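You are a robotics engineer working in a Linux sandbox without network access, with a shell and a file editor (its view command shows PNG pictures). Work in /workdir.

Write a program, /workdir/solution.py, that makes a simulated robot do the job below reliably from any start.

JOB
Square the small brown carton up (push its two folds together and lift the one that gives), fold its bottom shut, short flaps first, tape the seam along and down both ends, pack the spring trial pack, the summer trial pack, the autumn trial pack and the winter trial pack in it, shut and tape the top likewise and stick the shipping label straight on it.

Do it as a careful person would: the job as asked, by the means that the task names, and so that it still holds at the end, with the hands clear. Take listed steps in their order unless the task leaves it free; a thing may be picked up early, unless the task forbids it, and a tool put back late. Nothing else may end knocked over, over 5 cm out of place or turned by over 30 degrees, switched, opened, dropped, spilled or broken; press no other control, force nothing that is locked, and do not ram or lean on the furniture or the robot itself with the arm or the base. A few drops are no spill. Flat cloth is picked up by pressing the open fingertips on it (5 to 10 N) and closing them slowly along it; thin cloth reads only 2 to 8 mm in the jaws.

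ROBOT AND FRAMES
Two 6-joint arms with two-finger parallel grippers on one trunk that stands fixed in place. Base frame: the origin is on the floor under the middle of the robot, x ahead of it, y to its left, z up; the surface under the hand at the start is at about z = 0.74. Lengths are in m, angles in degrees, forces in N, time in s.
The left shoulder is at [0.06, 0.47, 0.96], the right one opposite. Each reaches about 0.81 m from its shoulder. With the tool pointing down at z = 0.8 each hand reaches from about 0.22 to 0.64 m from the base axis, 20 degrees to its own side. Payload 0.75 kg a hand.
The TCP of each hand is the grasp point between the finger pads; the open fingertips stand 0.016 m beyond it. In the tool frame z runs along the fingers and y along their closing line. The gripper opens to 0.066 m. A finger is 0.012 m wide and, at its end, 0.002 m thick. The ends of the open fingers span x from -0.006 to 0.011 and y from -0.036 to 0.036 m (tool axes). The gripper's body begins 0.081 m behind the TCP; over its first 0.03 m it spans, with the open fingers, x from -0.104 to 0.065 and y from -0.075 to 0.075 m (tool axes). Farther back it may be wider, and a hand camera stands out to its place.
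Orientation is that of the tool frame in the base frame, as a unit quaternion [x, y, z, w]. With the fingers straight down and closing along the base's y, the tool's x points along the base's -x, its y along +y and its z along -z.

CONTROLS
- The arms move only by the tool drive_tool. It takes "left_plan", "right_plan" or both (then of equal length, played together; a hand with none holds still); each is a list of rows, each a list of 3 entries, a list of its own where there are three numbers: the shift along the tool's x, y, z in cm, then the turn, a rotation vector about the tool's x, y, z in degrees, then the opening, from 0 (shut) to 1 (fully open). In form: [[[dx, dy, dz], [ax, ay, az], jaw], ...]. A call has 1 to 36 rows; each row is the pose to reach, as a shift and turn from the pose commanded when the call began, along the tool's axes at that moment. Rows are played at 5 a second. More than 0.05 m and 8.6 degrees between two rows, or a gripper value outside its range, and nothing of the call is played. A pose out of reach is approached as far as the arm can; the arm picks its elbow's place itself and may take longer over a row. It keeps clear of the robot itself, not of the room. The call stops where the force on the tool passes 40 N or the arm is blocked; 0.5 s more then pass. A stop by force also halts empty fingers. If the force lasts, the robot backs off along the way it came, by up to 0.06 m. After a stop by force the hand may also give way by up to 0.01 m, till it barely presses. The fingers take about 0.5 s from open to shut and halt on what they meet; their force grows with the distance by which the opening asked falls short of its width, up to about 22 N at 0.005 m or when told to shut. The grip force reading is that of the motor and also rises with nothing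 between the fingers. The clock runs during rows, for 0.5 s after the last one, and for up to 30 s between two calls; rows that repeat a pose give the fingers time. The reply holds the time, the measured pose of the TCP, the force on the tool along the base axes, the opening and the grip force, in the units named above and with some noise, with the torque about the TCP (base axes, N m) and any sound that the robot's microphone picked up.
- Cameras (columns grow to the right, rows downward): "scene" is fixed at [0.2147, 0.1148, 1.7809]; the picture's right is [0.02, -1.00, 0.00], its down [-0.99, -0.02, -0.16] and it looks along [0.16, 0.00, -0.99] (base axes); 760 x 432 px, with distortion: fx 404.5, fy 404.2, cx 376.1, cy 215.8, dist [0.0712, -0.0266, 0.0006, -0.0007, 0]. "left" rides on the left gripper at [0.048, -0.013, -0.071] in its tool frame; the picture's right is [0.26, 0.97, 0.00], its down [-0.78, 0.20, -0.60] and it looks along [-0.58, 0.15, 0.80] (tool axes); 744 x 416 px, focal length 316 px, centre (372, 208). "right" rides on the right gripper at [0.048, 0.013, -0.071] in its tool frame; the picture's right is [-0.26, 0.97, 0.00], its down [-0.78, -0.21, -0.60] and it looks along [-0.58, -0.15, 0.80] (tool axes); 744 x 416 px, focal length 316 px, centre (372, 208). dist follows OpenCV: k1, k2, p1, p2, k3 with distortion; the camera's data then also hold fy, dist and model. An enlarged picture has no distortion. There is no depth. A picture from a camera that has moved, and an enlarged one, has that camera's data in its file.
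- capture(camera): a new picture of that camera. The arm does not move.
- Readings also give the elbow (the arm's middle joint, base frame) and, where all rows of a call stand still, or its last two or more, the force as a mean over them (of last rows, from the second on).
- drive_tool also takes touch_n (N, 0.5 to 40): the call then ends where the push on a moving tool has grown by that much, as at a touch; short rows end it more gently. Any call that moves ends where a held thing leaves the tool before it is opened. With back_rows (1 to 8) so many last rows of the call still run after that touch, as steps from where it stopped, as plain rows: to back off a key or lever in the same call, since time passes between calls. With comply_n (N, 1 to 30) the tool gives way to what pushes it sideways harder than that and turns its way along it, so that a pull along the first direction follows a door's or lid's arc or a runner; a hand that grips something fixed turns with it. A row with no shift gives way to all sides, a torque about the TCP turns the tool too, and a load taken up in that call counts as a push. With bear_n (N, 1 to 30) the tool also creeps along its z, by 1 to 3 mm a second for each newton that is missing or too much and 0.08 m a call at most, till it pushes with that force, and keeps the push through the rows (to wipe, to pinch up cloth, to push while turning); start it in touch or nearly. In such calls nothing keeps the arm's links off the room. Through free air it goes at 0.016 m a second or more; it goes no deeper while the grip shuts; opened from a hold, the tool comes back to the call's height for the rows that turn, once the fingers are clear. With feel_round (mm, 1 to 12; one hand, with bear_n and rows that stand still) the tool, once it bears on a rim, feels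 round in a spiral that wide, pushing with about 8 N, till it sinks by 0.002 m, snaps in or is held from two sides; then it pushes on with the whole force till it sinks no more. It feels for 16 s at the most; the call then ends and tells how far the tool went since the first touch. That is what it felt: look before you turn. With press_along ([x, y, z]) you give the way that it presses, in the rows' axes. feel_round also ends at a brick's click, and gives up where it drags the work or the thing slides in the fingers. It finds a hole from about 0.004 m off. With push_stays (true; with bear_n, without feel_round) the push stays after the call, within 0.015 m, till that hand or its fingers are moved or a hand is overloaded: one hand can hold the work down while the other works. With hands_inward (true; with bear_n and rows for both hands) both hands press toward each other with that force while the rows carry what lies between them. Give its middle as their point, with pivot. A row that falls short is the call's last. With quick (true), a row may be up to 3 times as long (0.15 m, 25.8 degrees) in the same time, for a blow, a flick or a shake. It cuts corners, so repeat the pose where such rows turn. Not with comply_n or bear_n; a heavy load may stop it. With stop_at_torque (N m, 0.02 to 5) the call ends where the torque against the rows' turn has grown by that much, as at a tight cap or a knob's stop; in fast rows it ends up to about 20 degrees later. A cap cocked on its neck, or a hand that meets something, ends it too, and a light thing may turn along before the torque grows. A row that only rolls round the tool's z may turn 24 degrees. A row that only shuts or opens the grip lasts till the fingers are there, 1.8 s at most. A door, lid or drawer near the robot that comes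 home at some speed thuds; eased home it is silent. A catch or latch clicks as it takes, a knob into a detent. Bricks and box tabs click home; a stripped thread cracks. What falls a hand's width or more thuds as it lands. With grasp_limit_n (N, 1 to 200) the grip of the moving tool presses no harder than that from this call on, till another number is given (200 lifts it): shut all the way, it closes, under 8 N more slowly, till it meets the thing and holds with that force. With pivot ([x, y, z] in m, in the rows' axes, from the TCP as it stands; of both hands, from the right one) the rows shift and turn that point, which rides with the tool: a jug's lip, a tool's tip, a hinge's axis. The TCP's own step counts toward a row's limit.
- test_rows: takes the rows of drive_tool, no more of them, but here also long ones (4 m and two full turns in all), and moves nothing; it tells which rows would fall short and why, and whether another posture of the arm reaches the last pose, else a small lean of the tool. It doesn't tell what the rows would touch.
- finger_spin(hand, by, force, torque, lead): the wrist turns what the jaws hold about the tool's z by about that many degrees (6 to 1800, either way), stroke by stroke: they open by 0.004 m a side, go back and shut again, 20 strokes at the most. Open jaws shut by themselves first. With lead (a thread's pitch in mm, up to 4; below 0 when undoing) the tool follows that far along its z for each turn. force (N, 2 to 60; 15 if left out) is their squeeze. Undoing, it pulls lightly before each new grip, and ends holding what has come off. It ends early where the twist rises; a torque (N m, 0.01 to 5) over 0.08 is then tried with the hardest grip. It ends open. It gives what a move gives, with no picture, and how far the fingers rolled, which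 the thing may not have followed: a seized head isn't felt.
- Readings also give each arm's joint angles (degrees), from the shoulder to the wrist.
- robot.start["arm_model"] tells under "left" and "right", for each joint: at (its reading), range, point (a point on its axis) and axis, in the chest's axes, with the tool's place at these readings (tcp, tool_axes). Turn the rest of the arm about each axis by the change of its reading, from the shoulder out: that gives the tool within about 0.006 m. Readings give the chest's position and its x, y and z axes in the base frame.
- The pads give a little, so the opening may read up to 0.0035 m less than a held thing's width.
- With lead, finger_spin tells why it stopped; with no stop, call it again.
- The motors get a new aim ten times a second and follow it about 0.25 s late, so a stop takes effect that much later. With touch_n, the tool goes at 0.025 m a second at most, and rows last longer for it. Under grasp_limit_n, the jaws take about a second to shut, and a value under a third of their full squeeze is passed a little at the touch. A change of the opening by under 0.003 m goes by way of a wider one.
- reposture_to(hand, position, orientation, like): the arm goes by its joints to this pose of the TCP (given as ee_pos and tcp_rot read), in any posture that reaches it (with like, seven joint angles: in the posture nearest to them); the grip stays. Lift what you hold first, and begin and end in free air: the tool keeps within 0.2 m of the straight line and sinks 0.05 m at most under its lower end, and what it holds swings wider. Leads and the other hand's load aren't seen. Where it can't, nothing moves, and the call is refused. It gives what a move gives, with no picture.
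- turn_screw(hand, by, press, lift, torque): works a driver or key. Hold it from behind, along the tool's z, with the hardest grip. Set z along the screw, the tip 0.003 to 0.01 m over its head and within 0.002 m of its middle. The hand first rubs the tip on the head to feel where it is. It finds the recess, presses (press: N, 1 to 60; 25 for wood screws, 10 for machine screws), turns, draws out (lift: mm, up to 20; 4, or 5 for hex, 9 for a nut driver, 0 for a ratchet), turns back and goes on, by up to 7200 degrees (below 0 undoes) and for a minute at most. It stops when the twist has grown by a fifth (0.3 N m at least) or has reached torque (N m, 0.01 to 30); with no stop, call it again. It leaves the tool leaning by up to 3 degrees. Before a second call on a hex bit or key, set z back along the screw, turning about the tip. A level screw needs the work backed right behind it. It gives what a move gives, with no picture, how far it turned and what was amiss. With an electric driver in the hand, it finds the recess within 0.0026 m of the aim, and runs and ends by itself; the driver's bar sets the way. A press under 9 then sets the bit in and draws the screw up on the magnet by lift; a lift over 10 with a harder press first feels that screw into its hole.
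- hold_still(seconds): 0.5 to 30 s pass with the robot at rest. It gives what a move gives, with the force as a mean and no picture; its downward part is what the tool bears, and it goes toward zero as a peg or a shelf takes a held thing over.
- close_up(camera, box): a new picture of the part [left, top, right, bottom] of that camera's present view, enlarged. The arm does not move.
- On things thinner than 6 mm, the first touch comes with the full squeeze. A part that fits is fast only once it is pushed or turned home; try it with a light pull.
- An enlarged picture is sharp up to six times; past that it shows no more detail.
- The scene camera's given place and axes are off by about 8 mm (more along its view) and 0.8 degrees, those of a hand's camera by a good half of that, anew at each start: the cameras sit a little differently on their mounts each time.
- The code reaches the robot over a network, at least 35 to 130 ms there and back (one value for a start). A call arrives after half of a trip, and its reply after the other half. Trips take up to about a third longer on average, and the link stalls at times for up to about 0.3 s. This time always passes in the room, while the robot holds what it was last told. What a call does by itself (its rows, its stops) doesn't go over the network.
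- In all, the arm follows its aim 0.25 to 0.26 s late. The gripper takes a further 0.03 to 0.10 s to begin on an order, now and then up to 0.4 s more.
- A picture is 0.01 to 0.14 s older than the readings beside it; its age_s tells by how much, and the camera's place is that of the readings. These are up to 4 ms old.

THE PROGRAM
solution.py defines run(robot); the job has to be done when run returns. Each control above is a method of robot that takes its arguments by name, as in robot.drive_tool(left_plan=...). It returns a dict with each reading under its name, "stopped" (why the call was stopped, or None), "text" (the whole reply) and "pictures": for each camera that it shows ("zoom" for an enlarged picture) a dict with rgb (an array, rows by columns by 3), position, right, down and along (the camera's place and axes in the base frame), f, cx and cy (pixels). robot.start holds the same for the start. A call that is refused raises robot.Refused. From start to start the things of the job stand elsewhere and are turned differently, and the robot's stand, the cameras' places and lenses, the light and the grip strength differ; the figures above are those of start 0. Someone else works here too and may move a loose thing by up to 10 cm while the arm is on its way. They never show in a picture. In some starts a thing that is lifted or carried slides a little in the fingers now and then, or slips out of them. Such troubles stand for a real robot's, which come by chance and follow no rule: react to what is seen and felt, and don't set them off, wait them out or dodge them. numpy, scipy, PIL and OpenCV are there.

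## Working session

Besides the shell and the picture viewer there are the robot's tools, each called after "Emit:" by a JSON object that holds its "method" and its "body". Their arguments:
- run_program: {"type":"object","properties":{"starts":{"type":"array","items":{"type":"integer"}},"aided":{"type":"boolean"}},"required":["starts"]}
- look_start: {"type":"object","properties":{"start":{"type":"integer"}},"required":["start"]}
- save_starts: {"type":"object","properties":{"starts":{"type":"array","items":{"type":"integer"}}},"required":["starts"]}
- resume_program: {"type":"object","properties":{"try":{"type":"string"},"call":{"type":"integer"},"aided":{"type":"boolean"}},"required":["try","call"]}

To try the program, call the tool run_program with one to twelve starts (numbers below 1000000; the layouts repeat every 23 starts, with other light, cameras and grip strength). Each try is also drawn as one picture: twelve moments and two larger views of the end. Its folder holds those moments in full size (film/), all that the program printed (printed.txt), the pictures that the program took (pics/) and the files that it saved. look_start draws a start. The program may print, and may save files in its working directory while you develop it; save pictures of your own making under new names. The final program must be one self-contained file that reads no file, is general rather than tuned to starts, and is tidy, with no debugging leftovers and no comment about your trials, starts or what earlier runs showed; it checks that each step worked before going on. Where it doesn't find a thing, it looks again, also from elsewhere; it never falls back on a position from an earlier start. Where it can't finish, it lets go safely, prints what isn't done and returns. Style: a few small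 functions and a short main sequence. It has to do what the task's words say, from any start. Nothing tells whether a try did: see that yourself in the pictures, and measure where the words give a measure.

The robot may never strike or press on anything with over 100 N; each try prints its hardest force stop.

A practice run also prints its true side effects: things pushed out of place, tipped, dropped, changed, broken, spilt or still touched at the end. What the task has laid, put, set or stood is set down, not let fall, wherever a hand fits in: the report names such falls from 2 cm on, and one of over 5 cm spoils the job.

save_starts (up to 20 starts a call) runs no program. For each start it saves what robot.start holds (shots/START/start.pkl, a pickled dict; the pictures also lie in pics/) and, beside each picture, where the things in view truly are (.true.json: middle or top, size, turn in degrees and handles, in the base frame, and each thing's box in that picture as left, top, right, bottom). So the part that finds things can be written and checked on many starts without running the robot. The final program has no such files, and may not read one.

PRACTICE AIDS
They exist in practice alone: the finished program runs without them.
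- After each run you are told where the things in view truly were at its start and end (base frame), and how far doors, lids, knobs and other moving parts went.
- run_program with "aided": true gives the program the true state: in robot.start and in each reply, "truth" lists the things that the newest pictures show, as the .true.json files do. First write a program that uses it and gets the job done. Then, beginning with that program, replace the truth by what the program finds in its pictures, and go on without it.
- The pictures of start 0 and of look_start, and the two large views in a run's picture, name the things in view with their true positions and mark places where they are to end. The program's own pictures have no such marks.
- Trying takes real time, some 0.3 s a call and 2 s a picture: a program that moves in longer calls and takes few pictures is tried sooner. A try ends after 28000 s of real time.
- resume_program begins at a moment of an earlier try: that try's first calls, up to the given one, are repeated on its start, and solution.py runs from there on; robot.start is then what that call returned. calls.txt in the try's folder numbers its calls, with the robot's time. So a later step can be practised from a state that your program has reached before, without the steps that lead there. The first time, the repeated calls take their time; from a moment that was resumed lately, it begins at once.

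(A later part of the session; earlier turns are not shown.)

```bash
cd /workdir; sed -n 430,860p src/job.py
```

```text
        swing(0, (angle - 4, 0.03), (angle, 0.03)); eye.note(angle); log("    sunk", top - fingertip(rig, "right")[2])
        if top - fingertip(rig, "right")[2] > 0.036:
            break
        off = bear(rig, 18, 1, right=-Z)["right"] @ off
    off = np.eye(4)
    swing(0, (120, 0.027), (100, 0.02, 0.005), (80, 0.01, 0.015), (80, -0.05, 0.03))
    park(rig)


def square_up(rig, eye):
    C, angle = eye.tube(changed=True)
    if angle < 9:
        push_folds(rig, eye)
        C, angle = eye.tube(changed=True)
    elif angle < 45 and not close(C, site(eye, *OPENING), 0.05, 18):
        drag_flat(rig, eye)
        C, angle = eye.tube()
    if 9 <= angle < 65:
        overbend(rig, eye, C, angle)
        C, angle = eye.tube(changed=True)
    if angle < 65:
        raise Failed("the carton has sprung back")


def stand_up(rig, eye):
    """Take the squared carton by its two near short flaps and stand it up with these flaps on top."""
    def middle():
        C, angle = eye.tube()
        return C @ shift(0.085 * cosd(angle), 0, 0.076)

    def grip(side, M, back=0.0, jaw=0.0):
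        lean = np.interp(eye.edge, [0.27, 0.315], [55, 68])
        return M @ finger([mirror(side) * 0.11, -0.095, 0.015], 90 + 12 * mirror(side), lean) @ shift(0, 0, -back), jaw

    M = approach(rig, middle, middle(), lambda s, M: grip(s, lifted(M, 0.1), 0.07)[0])
    both(rig, grip, (lifted(M, 0.022), 0.045, 1.0))
    both(rig, grip, (lifted(M, 0.005), 0, 1.0), step=0.012)
    rig.move(0.0, 0.0)
    if min(rig.width(s) for s in SIDES) < 0.001:
        raise Failed("a short flap is not between the fingers")
    foot = FLAP + HEIGHT / 2
    goal = shift(0, -0.018, foot) @ site(eye, *FOLDING) @ turn(Z, -3)
    swing = [lifted(T, TABLE + 0.03 + foot * sind(a) + WIDTH / 2 * cosd(a) - T[2, 3]) @ turn(X, -a)
             for T, a in zip(between(M, goal, 1, 1, 6), range(15, 91, 15))]
    both(rig, grip, (lifted(M, 0.04),), *[(T,) for T in swing], step=0.015, angle=5)
    eye.standing = lifted(goal, UPSIDE_DOWN - foot)
    both(rig, grip, (lifted(goal, 0.003) @ turn(X, -90),), step=0.008)
    rig.move(1.0, 1.0)
    both(rig, grip, (shift(-0.012, 0, 0.05) @ goal @ turn(X, -82), 0.015, 1.0), step=0.015)
    park(rig)


def stand_on_end(rig, eye):
    if eye.standing is None:
        stand_up(rig, eye)
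    eye.box(OPEN)


# -------------------------------------------------------- moving the carton

def upright(B):
    return B[2, 3] < TABLE + UPRIGHT + 0.01


def bring(rig, eye, state, goal, reach=0.02, angle=7):
    """Pinch the carton by its end walls and shift it until it stands at the goal; returns where it stands."""
    squeeze, up = (0.02, 0.006) if eye.packed else (0.013, 0.015)

    def pinch(side, B, inset, up=0.0):
        lean, swing, roll = (42, np.interp(eye.edge, [0.26, 0.32], [15, 26]), 180) if side == "right" else (30, 0, 0)
        wall = [mirror(side) * (HINGE[0] + BOARD / 2 - inset), 0, 0]
        return B @ shift(0, 0, up - HEIGHT / 2) @ turn(X, swing) @ finger(wall, inward(side), lean, roll)

    B = eye.box(state)[0]
    goal = aim = lifted(site(eye, *goal), B[2, 3] - TABLE)
    for _ in range(3):
        if close(B, goal, reach, angle):
            return B
        B = approach(rig, lambda: eye.box(state)[0], B, lambda s, B: pinch(s, B, -0.04, 0.11))
        both(rig, pinch, (B, -0.025))
        both(rig, pinch, (B, squeeze), step=0.008)
        both(rig, pinch, *[(T, squeeze, up) for T in [B] + between(B, aim, 1, 10)], (aim, squeeze), step=0.012, angle=5)
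        both(rig, pinch, (aim, 0), (aim, -0.028), step=0.008)
        both(rig, pinch, (aim, -0.028, 0.1))
        park(rig)
        B = eye.box(state, aim)[0]
        aim = shift(np.clip(goal[:3, 3] - B[:3, 3], -0.02, 0.02) / 2) @ goal
    if not close(B, goal, 2 * reach, 2 * angle):
        raise Failed("the carton has not followed the hands")
    return B


def roll_over(rig, eye):
    """Pinch the end walls between the shut fingertips, lift the carton and roll it onto its taped bottom."""
    def pinch(side, M, angle, inset=0.018):
        wall = [mirror(side) * (HINGE[0] + BOARD / 2 - inset), 0, 0]
        return M @ turn(X, -angle) @ finger(wall, inward(side), 90 - 38 * cosd(angle), 90 * mirror(side))

    B = bring(rig, eye, SHUT, FOLDING)
    B = approach(rig, lambda: eye.box(SHUT)[0], B, lambda s, B: pinch(s, lifted(B, 0.044), 0, -0.045), 0.0)
    start, end = B @ shift(0, -0.003, -0.061), lifted(site(eye, *PACKING), 0.07)
    high = lifted(end, 0.105)
    both(rig, pinch, (start, 0, -0.025))
    both(rig, pinch, (start, 0), step=0.008)
    both(rig, pinch, (lifted(start, 0.025), 0), (high, 0), step=0.02)
    both(rig, pinch, *[(high, a) for a in np.linspace(0, 180, 27)[1:]], angle=8.5)
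    eye.standing = lifted(end, UPRIGHT - 0.07)
    both(rig, pinch, (lifted(end, 0.03), 180), step=0.02)
    both(rig, pinch, (end, 180), (end, 180, 0), (end, 180, -0.025), step=0.008)
    both(rig, pinch, (lifted(end, 0.17), 180, -0.05))
    park(rig)


def turn_over(rig, eye):
    if not upright(eye.standing):
        roll_over(rig, eye)
    if eye.tape_on_top(eye.box(OPEN)[0]).mean() > 0.7:
        eye.standing = lifted(eye.standing, UPSIDE_DOWN - UPRIGHT)
        raise Failed("the carton has not turned with the hands")


# ------------------------------------------------------------------- flaps

def edge_grip(side, B, angle, u=0.085, jaw=0.0):
    """A hand on its own end of a long flap that is folded by the angle: the left takes the far flap."""
    m = mirror(side)
    return B @ shift(0, -m * HINGE[1], 0) @ turn(X, -m * angle) @ finger([m * u, 0, 0.05], inward(side), 78, 180), jaw


def fold_short_flaps(rig, eye, B, give):
    """Push both short flaps down; the right hand, astride the near long flap, then rolls that over them."""
    def left(B, u, z, jaw=1.0):
        return B @ finger([-u, 0.03 - jaw * JAW / 2, z], 0, 55, 180), jaw

    def right(B, u, z, jaw=1.0, angle=0):
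        return B @ shift(0, -HINGE[1], z) @ turn(X, -angle) @ finger([u, 0, 0.0003 * angle], 180, 48, 180), jaw

    def push(side, B, a, up=0.0, out=0.0):
        u, z = HINGE[0] + out - 0.04 * sind(a) + 0.004 * cosd(a), 0.04 * cosd(a) + 0.004 * sind(a) - 0.005
        return (left if side == "left" else right)(B, u, z + up)

    B = approach(rig, lambda: eye.box(OPEN)[0], B, lambda s, B: push(s, B, 0, 0.09, 0.035)[0])
    both(rig, push, (B, 0, 0.01, 0.025))
    both(rig, push, (B, 0, 0.008), (B, 25, 0.005), (B, 50), (B, 75, -0.002), (B, 90, -0.01), step=0.008); eye.note("short")
    rig.move([left(B, 0.07, -0.011, j) for j in (0.8, 0.6, 0.4, 0.2, 0, 0)] + [left(B, 0.066, -0.018 - give, 0)],
             [right(B, 0.073, -0.007 - give, j) for j in (0.85, 0.7, 0.55, 0.4, 0.25, 0.16)] + [right(B, 0.074, -0.012 - give, 0.16)], step=0.008)
    rig.go("right", right(B, 0.074, -0.015 - give, 0.16, 32), right(B, 0.074, -0.01 - give, 0.16, 50), 0.05, step=0.008, angle=5); eye.note("tucked")
    rig.go("left", left(B, 0.085, 0.015, 0), left(B, 0.14, 0.04, 0), step=0.015)
    return B, [right(B, 0.074, -0.012 - give, 0.12, 34), right(B, 0.074, -0.005, 0.16, 18), right(B, 0.08, 0.012, 0.4, 18)]


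def fold_long_flaps(rig, eye, B, far, unroll):
    """Roll both long flaps down by their ends, so that their creases give."""
    def grips(side, *angles):
        return [edge_grip(side, B, a) for a in angles]

    rig.go("left", edge_grip("left", B, far, 0.145, 0.8), step=0.015)
    rig.go("left", edge_grip("left", B, far, jaw=0.8), 0.0, step=0.012)
    if not 0.001 < rig.width("left") < 0.012:
        raise Failed("the far long flap is not between the fingers")
    rig.go("left", *grips("left", *np.linspace(far, 42, 5)[1:]), step=0.008, angle=6)
    rig.move(grips("left", 50, 55), unroll + [edge_grip("right", B, 18, 0.088, 0.55), 0.0], step=0.012); eye.note("out")
    rig.move(grips("left", 55, 55, 55, 65, 75, 88), grips("right", 20, 35, 50, 62, 74, 88), step=0.008, angle=6); eye.note("near")
    both(rig, edge_grip, (B, 65), (B, 42), (B, 40, 0.085, 0.35), (B, 40, 0.145, 0.35), step=0.012)
    rig.move(**{s: (lifted(edge_grip(s, B, 20, 0.15)[0], 0.05), 1.0) for s in SIDES})
    park(rig)


def fold_flaps(rig, eye):
    """Fold the flaps that are on top, the short ones first; the long ones spring back halfway and hold them."""
    bring(rig, eye, OPEN, FOLDING, 0.05, 14)
    B, (_, far) = eye.box(OPEN)
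    B, unroll = fold_short_flaps(rig, eye, B, 0.0 if upright(B) else 0.006)
    fold_long_flaps(rig, eye, B, far, unroll)
    if min(eye.box(FOLDED)[1]) < 26:
        raise Failed("the flaps have not stayed folded")


# -------------------------------------------------------------------- tape

def gun_grip(G):
    """The pose and posture that take the gun's handle, turned a little where that keeps the wrist off its limits."""
    options = []
    for by in range(-20, 21, 4):
        T = turn(Z, by, apply(G, HANDLE)) @ G @ holding(42)
        for near in ([0, 0, 90, 50, -30, 130], [0, 0, 90, 130, 30, 50]):
            q = [np.array(near, float)]
            for h in (0, 0.04, 0.08, 0.12):
                q.append(joints("right", lifted(T, h), q[-1]) if q[-1] is not None else None)
            if q[-1] is not None and q[1][3] > 0 and q[1][5] > -10:
                options.append((min(20, *[min(margin(p), abs(p[4])) for p in q[1:]]) - 0.4 * abs(by), T, q[3]))
    if not options:
        raise Failed("the tape gun is out of reach")
    return max(options, key=lambda o: o[0])[1:]


def holding(droop):
    """The tool's pose in the gun's frame."""
    return tool(HANDLE, [sind(droop), 0, -cosd(droop)], x=X)


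def take_gun(rig, eye):
    """Lift the tape gun by its handle; returns the pose in which it lay, one clear of the table, and the joint angles there."""
    for _ in range(4):
        G = eye.gun()
        T, q = gun_grip(G)
        rig.repose("right", lifted(T, 0.08), q)
        if eye.gun_stays(G):
            break
        rig.repose("right", rig.rest["right"], posture("right", rig.rest["right"]))
    else:
        raise Failed("the tape gun does not stay where it was seen")
    settle(rig, "right", lifted(T, 0.05))
    rig.go("right", lifted(rig.aim["right"], -0.045), step=0.012)
    settle(rig, "right", T)
    rig.go("right", 0.0); eye.note("grasp")
    if not 0.017 < rig.width("right") < 0.027:
        raise Failed("the tape gun's handle is not between the fingers")
    rig.load, away = ("right", "the tape gun"), (T[:3, 3] - shoulder("right")) * [1, 1, 0]
    high = shift(0.2 * Z - unit(away) * max(0, np.linalg.norm(away) - 0.4)) @ T
    rig.go("right", lifted(T, 0.06), step=0.01)
    rig.go("right", high, step=0.02)
    return T, high, rig.angles("right")


def return_gun(rig, T, high, q):
    rig.glide(right=(high, joints("right", high, q)), rate=6)
    rig.go("right", lifted(T, 0.08), lifted(T, 0.04), step=0.02)
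    rig.load = None
    rig.go("right", lifted(T, -0.003), None, step=0.006)
    rig.go("right", 1.0)
    rig.go("right", lifted(T, 0.12), step=0.015)
    rig.repose("right", rig.rest["right"], posture("right", rig.rest["right"]))


class Roller:
    """The tape gun in the right hand, steered by its roller in the carton's frame."""

    def __init__(self, rig, B):
        self.rig, self.B, self.held = rig, B, inv(holding(45)) @ shift(0.004, 0, 0)
        self.sag, self.off = np.array([0, 0, 0.012]), np.zeros(3)         # how far to aim off: in free air, and on the carton
        self.stuck = 0                                                    # lengths of tape heard to unroll since it last tore

    def pose(self, p, pitch):
        """The tool's pose that has the roller at p and the gun pitched forward by so many degrees."""
        return self.B @ shift(p) @ turn(Y, pitch) @ tool([0, 0, 0], -Y, x=-Z) @ shift(-ROLLER) @ inv(self.held)

    def now(self):
        return apply(inv(self.B) @ self.rig.pose("right") @ self.held, ROLLER)

    def go(self, T, step):
        self.rig.go("right", T, step=step, angle=6)
        self.stuck += len(re.findall(r"\brip\b", self.rig.last["text"]))

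    def to(self, u, z, pitch, tries=0, step=0.012):
        """Go through free air to a place in the seam's plane, correcting for the arm's sag."""
        for k in range(tries + 1):
            self.go(self.pose(self.sag + [u, 0, z], pitch), step); self.note()
            error = [u, 0, z] - self.now()
            if np.abs(error).max() > 0.05:
                raise Failed("the tape gun is caught")
            if np.abs(error).max() < 0.004 or k == tries:
                break
            self.sag = np.clip(self.sag + 0.7 * error, -0.025, 0.03)
        self.off = self.sag.copy()

    def press(self, p, pitch, normal, force):
        """Roll to the point p on a face of the carton, pressing on that face."""
        rig, q = self.rig, self.rig.angles("right")
        swing = unit(np.cross(Y, apply(inv(self.B) @ self.pose([0, 0, 0], pitch), [0, 0, 0])))
        swing = swing * (swing @ normal)                  # the gun gives way in the fingers, about them
        T = self.pose(p + self.off - 0.002 * force * swing, pitch)
        self.go(biased("right", T, yielding("right", q, -force * self.B[:3, :3] @ normal, apply(self.held, ROLLER)), q), 0.008)
        error = p - self.now()
        if normal @ Z:                                    # the top's height tells how far the gun stands out of the hand
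            self.held = self.held @ shift(-np.clip(0.5 * error[2], -0.003, 0.003) * X)
        else:
            error -= 0.85 * max(0, error @ normal) * swing / (swing @ normal)
        self.off += 0.6 * (error - (error @ normal) * normal); self.note(p, error)

    def tape(self, normal, pitch, start, end):
        """Roll along the top or an end wall, from one place on it to another."""
        for t in np.linspace(start, end, 2 + int(abs(end - start) / (0.011 if normal @ Z else 0.0075))):
            self.press(np.array([t, 0, 0.0135] if normal @ Z else [0.125 * normal[0], 0, t]), pitch, normal, 12)

    def note(self, *a):
        pass


def hold_shut(rig, eye, B):
    """Press one long flap flat with each hand, then hold both with the left fingers astride the seam."""
    def press(side, B, v, z, jaw=0.0):
        return B @ (finger([0.02, -v, z], 165, 28, 180) if side == "right" else finger([-0.065, v, z], 0, 36)), jaw

    def fold(side, angle, radius, force):
        T, _ = press(side, B, HINGE[1] - radius * sind(angle) + 0.003 * cosd(angle), radius * cosd(angle) + 0.003 * sind(angle))
        return pushing(rig, side, T, force * B[:3, :3] @ [0, mirror(side) * cosd(angle), -sind(angle)])

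    B = approach(rig, lambda: eye.box(FOLDED)[0], B, lambda s, B: press(s, B, 0.05, 0.11)[0], 0.0)
    both(rig, press, (B, 0.05, 0.06))
    both(rig, fold, (38, 0.052, 0), (44, 0.052, 5.5), (58, 0.05, 6.5), (70, 0.046, 7), (82, 0.042, 7), (90, 0.04, 7), step=0.007)
    bear(rig, 17, left=-Z, right=-Z); eye.note("pressed")
    rig.go("left", press("left", B, 0.036, 0.02), *[press("left", B, 0.036 * (1 - j), 0.02, j) for j in (0.25, 0.5, 0.75, 1)],
           press("left", B, 0, -0.002, 1.0), step=0.008)
    bear(rig, 18, left=-Z)
    rig.go("right", press("right", B, 0.036, 0.01), press("right", B, 0.04, 0.09), step=0.015)
    park(rig, "right")
    B = eye.box(SHUT)[0]
    _, v, z = apply(inv(B) @ rig.pose("left"), TIP * Z); log("   astride", round(1000 * v), round(1000 * z))
    if abs(v) > 0.02 or z > 0.015:
        raise Failed("the long flaps are not pressed flat")
    return B


def lay_tape(rig, eye, gun):
    """Roll the tape up the right end wall, along the seam and down the left end wall."""
    gun.to(0.155, -0.02, 30, step=0.02)
    gun.to(0.141, -0.056, 30, 1)
    gun.tape(X, 30, -0.056, -0.002)
    gun.to(0.137, 0.028, 22)
    gun.to(0.1, 0.028, -10, 1)
    gun.tape(Z, -10, 0.1, 0.012)
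    if gun.stuck < 4:
        raise Failed("the tape does not stick")
    rig.go("left", lifted(rig.aim["left"], 0.07), step=0.008)
    aside = gun.B @ finger([-0.03, 0.052, 0.015], -62, 50)
    rig.go("left", (lifted(aside, 0.025), 0.0))
    settle(rig, "left", aside)
    rig.go("left", lifted(rig.aim["left"], -0.03), step=0.006)
    bear(rig, 18, left=-Z); eye.note("half", gun)
    gun.tape(Z, -10, 0.004, -0.098)
    gun.to(-0.112, 0.028, -30)
    gun.to(-0.143, 0.015, -54)
    gun.to(-0.141, -0.005, -62, 1); eye.note("round", gun)
    gun.tape(-X, -62, -0.005, -0.062); eye.note("down", gun)
    gun.to(-0.15, -0.03, -58)
    gun.to(-0.15, 0.035, -42, step=0.015)


def tape_seam(rig, eye):
    B = hold_shut(rig, eye, bring(rig, eye, FOLDED, TAPING, 0.018, 5))
    home, gun = take_gun(rig, eye), Roller(rig, B)
    try:
        T = gun.pose([0.175, 0, 0.035], 10)
        rig.glide(right=(T, joints("right", T, EASY)), rate=6)
        gun.held = inv(rig.pose("right")) @ eye.held_gun(rig.pose("right") @ gun.held)
        lay_tape(rig, eye, gun)
    finally:
        rig.go("left", lifted(rig.pose("left"), 0.08), step=0.012)
        park(rig, "left")
        if rig.load:
            u = gun.now()[0]
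            gun.to(u + 0.015 * np.sign(u) * (gun.now()[2] < 0.02), 0.05, -35 if u < -0.1 else 0, step=0.02)
            gun.to(0.0, 0.06, -15, step=0.03)
            gun.to(0.17, 0.045, 0, step=0.03)
            return_gun(rig, *home)
    B = eye.box(SHUT)[0]; log("  tape", ''.join('#' if t else '.' for t in eye.tape_on_top(B)))
    if eye.tape_on_top(B).mean() < 0.9:
        raise Failed("the tape does not cover the seam")
    rig.fly(**{s: B @ finger([0.19 * mirror(s), 0, 0.02], inward(s), 15) for s in SIDES}, jaw=1.0)
    for s in SIDES:
        eye.tape_on_wall(s, B)
    park(rig)


# ------------------------------------------------------------------- label

def take_label(rig, eye):
    """Pinch the end of the label that stands out of the feeder and draw the label off."""
    def pinch(L, x, z=0.0):
        return L @ finger([x - LABEL[0] / 2, 0, z], 0, 70, -90)

    L = eye.label()
    for _ in range(4):
        rig.fly(pinch(L, -0.05, 0.08), jaw=0.6)
        L, before = eye.label(), L
        if close(L, before, 0.015, 6):
            break
    rig.go("left", pinch(L, -0.025))
    off = settle(rig, "left", pinch(L, -0.025))
    rig.go("left", off @ pinch(L, 0.018), 0.0, step=0.01); eye.note("pinched")
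    rig.go("left", off @ pinch(L, -0.045, 0.015), off @ pinch(L, -0.1, 0.06), off @ pinch(L, -0.11, 0.16), step=0.01)


def put_label(rig, eye, L):
    """Lay the label down at L, hold it with the right hand while the left lets go, and smooth it on."""
    def hold(x, z):
        return L @ finger([0.018 - LABEL[0] / 2 + x, 0, z], 0, 70, -90)

    def rub(x, z, jaw=0.6):
        return L @ finger([x, 0, z], 180, 25, 180), jaw

    take_label(rig, eye)
    rig.fly(hold(0.02, 0.1))
    off = settle(rig, "left", hold(0.02, 0.085)); eye.note("hover")
    rig.go("left", off @ hold(0.02, 0.06), off @ hold(0.006, 0.03), off @ hold(0, 0.008), step=0.006); eye.note("laid")
    rig.fly(right=rub(0.03, 0.08)[0], jaw=0.6)
    rig.go("right", rub(0.03, 0.02))
    rig.go("right", rub(0.03, 0), step=0.006)
    down = bear(rig, 12, right=-Z)["right"][2, 3]; eye.note("held"); log("   down", down)
    rig.go("left", 0.2, off @ hold(-0.04, 0.006), step=0.005); eye.note("out")
    rig.go("left", (off @ hold(-0.045, 0.008), 0.0), off @ hold(-0.045, -0.004), step=0.008)
    bear(rig, 16, left=-Z); eye.note("alone")
    rig.go("right", rub(0.03, 0.02))
    for jaw in (0.6, 0.25, 0.95):
        rig.go("right", rub(-0.052, 0.02, jaw), rub(-0.052, down, jaw), rub(0.062, down, jaw), rub(0.062, 0.02, jaw), step=0.01); eye.note("rubbed")
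    rig.move(hold(-0.045, 0.08), rub(0.05, 0.08))
    park(rig); eye.note("end")


def stick_label(rig, eye):
    L = eye.box(SHUT)[0] @ shift(0, 0.028, BOARD / 2)
    if eye.label_on(L) is None:
        put_label(rig, eye, L)
    B = eye.box(SHUT)[0]
    L = eye.label_on(B @ shift(0, 0.028, BOARD / 2))
    if L is None:
        raise Failed("the label is not on the carton")
    print("The label lies %.1f degrees off the carton's length." % abs(heading((inv(B) @ L)[:3, 0])))


# --------------------------------------------------------------------- job

STEPS = ([("getting the bearings", get_bearings)] + [("making room", set_aside, name) for name in PACKS]
         + [("squaring the carton up", square_up), ("standing it on end", stand_on_end),
            ("folding the bottom", fold_flaps), ("taping the bottom", tape_seam),
            ("turning it over", turn_over), ("opening the top", spread_flap)]
         + [("packing the %s pack" % name, pack, name) for name in PACKS]
         + [("folding the top", fold_flaps), ("taping the top", tape_seam), ("sticking the label on", stick_label)])
```

```bash
cd /workdir; sed -n 1,260p src/eye.py
```

```text
# ------------------------------------------------------------------ seeing

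COLOURS = {"table": (0, 0), "grey": (0.14, -0.14), "carton": (0.34, -0.49), "tape": (0.52, -0.86), "red": (1.04, -0.22),
           "spring": (-0.32, -0.81), "summer": (0.35, -1.5), "autumn": (0.75, -1.0), "winter": (-0.38, 0.33)}   # log of red and blue over green, less the table's
BROWN, TAPE = {"carton": 1, "tape": 0.2}, {"tape": 1, "autumn": 1, "carton": -0.5}
FINGERS = np.array([[x, way * y, z] for xs, y, z in (((0.008, -0.001), 0.001, 0.0145), ((0.0147, -0.0123), 0.0142, -0.0155))
                    for way in (1, -1) for x in xs])                  # corners of the shut fingers' ends
SQUARE = np.array([[-1, -1], [1, -1], [1, 1], [-1, 1]]) / 2


def grid(xs, ys, z):
    return np.stack(np.broadcast_arrays(np.array(xs)[:, None], np.array(ys), z), -1)


def bulk(side, q):
    """Balls (x, y, z, radius) that hold an arm and its gripper, without the fingers."""
    elbow, wrist, T = links(side, q)
    path = [shoulder(side), elbow[:3, 3], wrist[:3, 3], apply(T, -0.12 * Z)]
    middles = np.vstack([np.linspace(a, b, 7) for a, b in zip(path, path[1:])])
    return np.vstack([np.c_[middles, np.linspace(0.06, 0.04, 21)], np.c_[apply(T, BODY), np.full(len(BODY), 0.025)]])


def clearance(origin, points, balls):
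    """How far the lines of sight from the origin to the points stay clear of the balls."""
    rays = (points - origin) / np.linalg.norm(points - origin, axis=1, keepdims=True)
    return (np.linalg.norm(np.cross(rays[:, None], balls[:, :3] - origin), axis=2) - balls[:, 3]).min(axis=1)


class View:
    """A picture and its camera."""

    def __init__(self, picture, error=np.eye(4), tint=None):
        self.rgb = picture["rgb"]
        self.camera = error @ tool(picture["position"], picture["along"], y=picture["down"])
        self.focal, self.centre = np.array([picture["f"], picture.get("fy", picture["f"])]), np.array([picture["cx"], picture["cy"]])
        self.lens = picture.get("dist", np.zeros(5))
        self.size = np.array(self.rgb.shape[1::-1])
        smooth = cv2.GaussianBlur(self.rgb.astype(np.float32), (0, 0), 0.8)
        self.light = smooth.mean(axis=2)
        self.chroma = np.log((smooth[..., ::2] + 2) / (smooth[..., 1:2] + 2))
        self.hidden = np.zeros(self.light.shape, np.uint8)
        self.tint = tint or self.table_colour()

    def project(self, points):
        p = (np.asarray(points) - self.camera[:3, 3]) @ self.camera[:3, :3]
        p = p[..., :2] / np.maximum(p[..., 2:], 0.01)
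        r = np.minimum((p * p).sum(axis=-1, keepdims=True), 1.5)
        return self.centre + self.focal * p * (1 + r * (self.lens[0] + r * (self.lens[1] + r * self.lens[4])))

    def holds(self, points):
        return (np.abs(self.project(points) / self.size - 0.5) < 0.49).all()

    def scale(self, point):
        """Pixels per metre at a point."""
        return float(self.focal[0] / np.linalg.norm(point - self.camera[:3, 3]))

    def sample(self, image, points):
        return cv2.remap(image, self.project(points).astype(np.float32), None, cv2.INTER_LINEAR)

    def table_colour(self):
        """Chroma and brightness of the table, which tell the camera's colour cast and exposure."""
        points = grid(np.arange(0.33, 0.62, 0.005), np.arange(-0.55, 0.45, 0.005), TABLE)
        chroma, light = self.sample(self.chroma, points), self.sample(self.light, points)
        blue = (np.linalg.norm(chroma - [-0.15, 0.11], axis=2) < 0.13) & (light > 0.5 * np.percentile(light[light > 0], 75))
        return np.median(chroma[blue], axis=0), np.median(light[blue])

    def hide(self, balls):
        for *middle, radius in balls:
            cv2.circle(self.hidden, tuple(self.project(middle).astype(int).tolist()), int(1.1 * radius * self.scale(middle)), 1, -1)

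    def votes(self, **worth):
        """For each pixel, how much it speaks for a thing; worth gives that by colour. The arms speak neither way."""
        worth = {"table": -1.0, "grey": -0.7, **worth}
        plane = grid(np.arange(-2, 2, 0.02), np.arange(-2, 2, 0.02), 0)[..., :2] - COLOURS["grey"]
        odds = {name: sum(np.exp(-np.linalg.norm(plane - depth * (np.array(colour) - COLOURS["grey"]), axis=2) / 0.025) for depth in (0.9, 1.25))
                for name, colour in COLOURS.items()}
        total, where = sum(odds.values()), ((self.chroma - self.tint[0] + 2) / 0.02)[..., ::-1].astype(np.float32)
        vote, grey = (cv2.remap((share / total).astype(np.float32), where, None, cv2.INTER_LINEAR)
                      for share in (sum(worth.get(name, -0.3) * odds[name] for name in odds if name != "grey"), odds["grey"]))
        white = np.clip(4 * (self.light / self.tint[1] - 1.05), 0, 1)
        return vote + grey * (white * worth.get("white", worth["grey"]) + (1 - white) * worth["grey"] * (1 - self.hidden))

    def silhouette(self, parts, shrink=1):
        """Where a shape is seen that is made of convex parts, each given by its corners."""
        mask = np.zeros(-(-self.size[::-1] // shrink), np.uint8)
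        for part in np.round(16 * (self.project(parts) - (shrink - 1) / 2) / shrink).astype(np.int32):
            cv2.fillConvexPoly(mask, cv2.convexHull(part), 1, shift=4)
        return mask

    def fit(self, votes, shape, start, spread, rounds=16):
        """The numbers for which the shape covers the most votes, and how many these are."""
        small = cv2.resize(votes, tuple((-(-self.size // 2)).tolist()), interpolation=cv2.INTER_AREA)
        start, spread = np.array(start, float), np.array(spread, float)

        def score(x):
            return float(small[self.silhouette(shape(*(start + spread * x)), 2).view(bool)].sum()) - 2 * x @ x

        random, mean, cover = np.random.default_rng(0), np.zeros(len(start)), np.eye(len(start))
        for _ in range(rounds):
            best = np.array(sorted(random.multivariate_normal(mean, cover, 12 + 4 * len(start)), key=score)[-3 - len(start):])
            cover = 0.55 * cover + 0.45 * (best - mean).T @ (best - mean) / len(best)
            mean = best.mean(axis=0)
        return start + spread * mean, score(mean)

    def match(self, votes, parts):
        """How well a shape and the votes agree: 1 if they fill it and end at its outline."""
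        inside = self.silhouette(parts)
        reach = 2 * int(0.012 * self.scale(np.mean(parts, axis=(0, 1)))) + 1
        around = cv2.dilate(inside, np.ones((reach, reach), np.uint8)) > inside
        own = np.maximum(votes[inside > 0], 0).sum()
        return float(own / (1 + np.abs(votes[inside > 0]).sum() + 2 * np.maximum(votes[around], 0).sum()))

    def scan(self, votes, size, z, xs, ys, yaws):
        """Place (x, y, yaw) of the level rectangle of this size that holds the most votes and has the fewest around it."""
        xs, ys = (np.arange(low - size[0], high + size[0], 0.004) for low, high in (xs, ys))
        flat, n = self.sample(votes, grid(xs, ys, z)), int(size[0] / 0.004)
        reach = 0.004 * np.arange(-n * 3 // 4 - 4, n * 3 // 4 + 5)
        found = []
        for yaw in yaws:
            out = (np.abs(apply(turn(Z, -yaw), grid(reach, reach, 0))[..., :2]) - np.array(size) / 2).max(axis=2)
            score = (cv2.filter2D(flat, -1, np.float32(out < 0)) - cv2.filter2D(np.maximum(flat, 0), -1, np.float32(np.abs(out - 0.01) < 0.008)))[n:-n, n:-n]
            i, j = np.unravel_index(score.argmax(), score.shape)
            found.append((score[i, j], xs[i + n], ys[j + n], yaw))
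        return max(found)[1:]

    def wedge(self, corners, tip, reach):
        """The pixel of a dark wedge's tip, looked for around where its corners (those at the tip first) are expected, and how sure it is."""
        mm, corners = self.scale(corners[0]) / 1000, self.project(corners)
        hull, end = cv2.convexHull(np.float32(corners), returnPoints=False)[:, 0], corners[:4].mean(axis=0)
        colour = cv2.GaussianBlur(np.float32(self.rgb), (0, 0), 1.2)
        tone = np.log(colour.mean(axis=2) + 1.2 * np.ptp(colour, axis=2) + 8)
        slope = np.array([cv2.Sobel(tone, -1, 1, 0), cv2.Sobel(tone, -1, 0, 1)]) * mm / 4
        slope /= np.linalg.norm(slope, axis=0) + 0.25
        steps = np.arange(-int(1000 * reach * mm), int(1000 * reach * mm) + 1)
        score, total = np.zeros((len(steps),) * 2), 1e-6
        for i, j in zip(hull, np.roll(hull, -1)):
            along, length = unit(corners[j] - corners[i]), np.linalg.norm(corners[j] - corners[i])
            for p in corners[i] + np.arange(0.7 * mm, length * (min(i, j) < 4), 1.4 * mm)[:, None] * along:
                weight = np.exp(-np.linalg.norm(p - end) / mm / 18)
                across = [cv2.getRectSubPix(part, score.shape, tuple(p)) for part in slope]
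                score, total = score + weight * (across[0] * along[1] - across[1] * along[0]), total + weight
        v, u = np.unravel_index(cv2.GaussianBlur(score, (0, 0), 1).argmax(), score.shape)
        return self.project(tip) + steps[[u, v]], score[v, u] / total


# ------------------------------------------------------------------ shapes

def block(T, size):
    """Corners of a block that stands at T."""
    return apply(T, np.array([[*corner, z] for corner in SQUARE for z in (0, 1)]) * size)


def drum(T, radius, low, high):
    return apply(T, [[radius * cosd(a), radius * sind(a), z] for a in range(0, 360, 20) for z in (low, high)])


def lying(x, y, yaw, angle):
    """Frame of the lying carton's lower long wall, given the place of the carton's middle."""
    return place(x, y, yaw) @ shift(-WIDTH / 2 * cosd(angle), 0, 0)


def tube_shape(x, y, yaw, angle):
    corners = block(np.eye(4), [LENGTH + 0.005, HEIGHT + 2 * FLAP, 1])
    corners = corners * [1, 1, 0.005] + corners[:, 2:] * WIDTH * [cosd(angle), 0, sind(abs(angle))]
    return apply(lying(x, y, yaw, angle), [corners])


def box_shape(z, x, y, yaw, skew, *flaps):
    """The standing carton with its upper hinges at z; its near, right, far and left flaps are folded in by their angles."""
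    hinges = np.c_[SQUARE * (2 * np.array(HINGE) + BOARD), np.zeros(4)] @ [[1, 0, 0], [sind(skew), cosd(skew), 0], [0, 0, 1]]
    ends, down, flaps = np.roll(hinges, -1, axis=0), (TABLE - z) * Z, np.array(flaps)[:, None]
    along = (ends - hinges) / np.linalg.norm(ends - hinges, axis=1, keepdims=True)
    up = FLAP * (cosd(flaps) * Z + sind(flaps) * along[:, [1, 0, 2]] * [-1, 1, 0])
    a, b = hinges + 0.004 * along, ends - 0.004 * along
    parts = [np.stack([hinges, ends, ends + down, hinges + down], axis=1), np.stack([a, b, b + up, a + up], axis=1)]
    return apply(place(x, y, yaw, z), np.vstack(parts + [[hinges + down]] * int(z < TABLE + UPRIGHT + 0.01)))


def gun_shape(G):
    """The red parts of the tape gun: the hub of its roll and its handle."""
    return np.array([drum(G, 0.0365, 0.024, 0.026), np.resize(block(G @ shift(-0.125, -0.0247, -0.014), [0.13, 0.019, 0.028]), (36, 3))])


def tape_shape(G):
    """The tape on the gun: its roll, the gun's roller and the stretch between them."""
    stretch = apply(G, [[x, y, z] for x, y in ((0.054, -0.008), (0.106, -0.049)) for z in (-0.024, 0.024)])
    return np.array([drum(G, 0.055, -0.024, 0.024), drum(G @ shift(ROLLER), 0.0115, -0.024, 0.024), np.resize(stretch, (36, 3))])


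# ----------------------------------------------------------- finding things

class Eye:
    """Finds the things of the job, mostly in close-ups of the scene camera."""

    def __init__(self, rig):
        self.rig, self.error, self.whole = rig, np.eye(4), View(rig.look("scene"))
        self.tints, self.edge, self.random = {"scene": self.whole.tint}, None, np.random.default_rng(0)
        self.lying, self.standing = None, None            # the carton as it was last seen
        self.packed = {}                                  # for each pack in the carton, its end and its height

    def view(self, points=None, margin=0.04):
        """A new picture of the whole scene, or a close-up of these points."""
        box = None
        if points is not None:
            points, size = np.reshape(points, (-1, 3)), self.whole.size
            p = self.whole.project(points)
            half = size * np.max([*((np.ptp(p, axis=0) / 2 + margin * self.whole.scale(points[0])) / size), 1 / 12])
            if half[0] < 0.45 * size[0]:
                middle = np.clip((p.min(axis=0) + p.max(axis=0)) / 2, half, size - half)
                box = np.r_[middle - half, middle + half].astype(int).tolist()
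        view = View(self.rig.look("scene", box), self.error, self.tints["scene"])
        for s in SIDES:
            view.hide(bulk(s, self.rig.angles(s)))
            view.hide([[*apply(self.rig.pose(s), [0, y * self.rig.width(s), z]), 0.02 - z / 3] for y in (-0.5, 0.5) for z in (0, -0.035)])
        return view

    def hand_view(self, side):
        view = View(self.rig.look(side), self.rig.pose(side) @ inv(self.rig.reading(side)), self.tints.get(side))
        view.hidden[:] = 1
        return view

    def from_above(self, side, x, y):
        """A picture of a place on the table, taken by a hand."""
        away = np.array([x, y, 0]) - shoulder(side) * [1, 1, 0]
        p = shoulder(side) + unit(away) * np.clip(np.linalg.norm(away) - 0.22, 0.2, 0.42) + 0.07 * Z
        self.rig.fly(**{side: finger(p, heading(away), 0)}, jaw=1.0)
        view = self.hand_view(side)
        park(self.rig, side)
        return view

    def search(self, what, find, side, *places):
        """Find a thing with the scene camera or, failing that, with a hand's camera from above these places."""
        found = find(self.view(), self.view)
        for x, y in places:
            if found is None:
                view = self.from_above(side, x, y)
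                found = find(view, lambda *_: view)
        if found is None:
            raise Failed(what + " is not seen")
        return found

    # calibration

    def choose_rest(self):
        """Have the right arm wait farther out if it would hide the table from the scene camera."""
        work = np.vstack([grid(np.arange(0.27, 0.62, 0.04), np.arange(-0.5, 0.46, 0.04), 0.78).reshape(-1, 3),
                          grid(np.arange(0.24, 0.52, 0.02), np.arange(-0.22, 0.14, 0.02), 0.9).reshape(-1, 3)])
        rests = [self.rig.rest["right"]] + [finger([0.06 + 0.22 * cosd(a), -0.47 - 0.22 * sind(a), 1.0], -a, 30) for a in (25, 50, 75, 95)]
        hidden = [np.mean(clearance(self.whole.camera[:3, 3], work, bulk("right", posture("right", T))) < 0) for T in rests]
        self.rig.rest["right"] = rests[np.argmin(hidden + 0.015 * np.arange(len(rests)))]

    def showings(self, side):
        """Varied poses in which the scene camera sees the shut fingertips from the side."""
        m, origin, other, poses = mirror(side), self.whole.camera[:3, 3], SIDES[side == "left"], []
        for x, y, z, toward, lean, roll in self.random.uniform([0.28, -0.02, 0.89, -30, 15, -130], [0.52, 0.46, 0.97, 110, 80, 130], (500, 6)):
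            T = finger([x, -m * y, z], m * toward, lean, m * roll)
            q, p = posture(side, T), self.whole.project(T[:3, 3])
            if (margin(q) > 12 and q[2] < 140 and abs(q[3]) < 100 and q[4] > 15 and lowest(T) > 0.88
```

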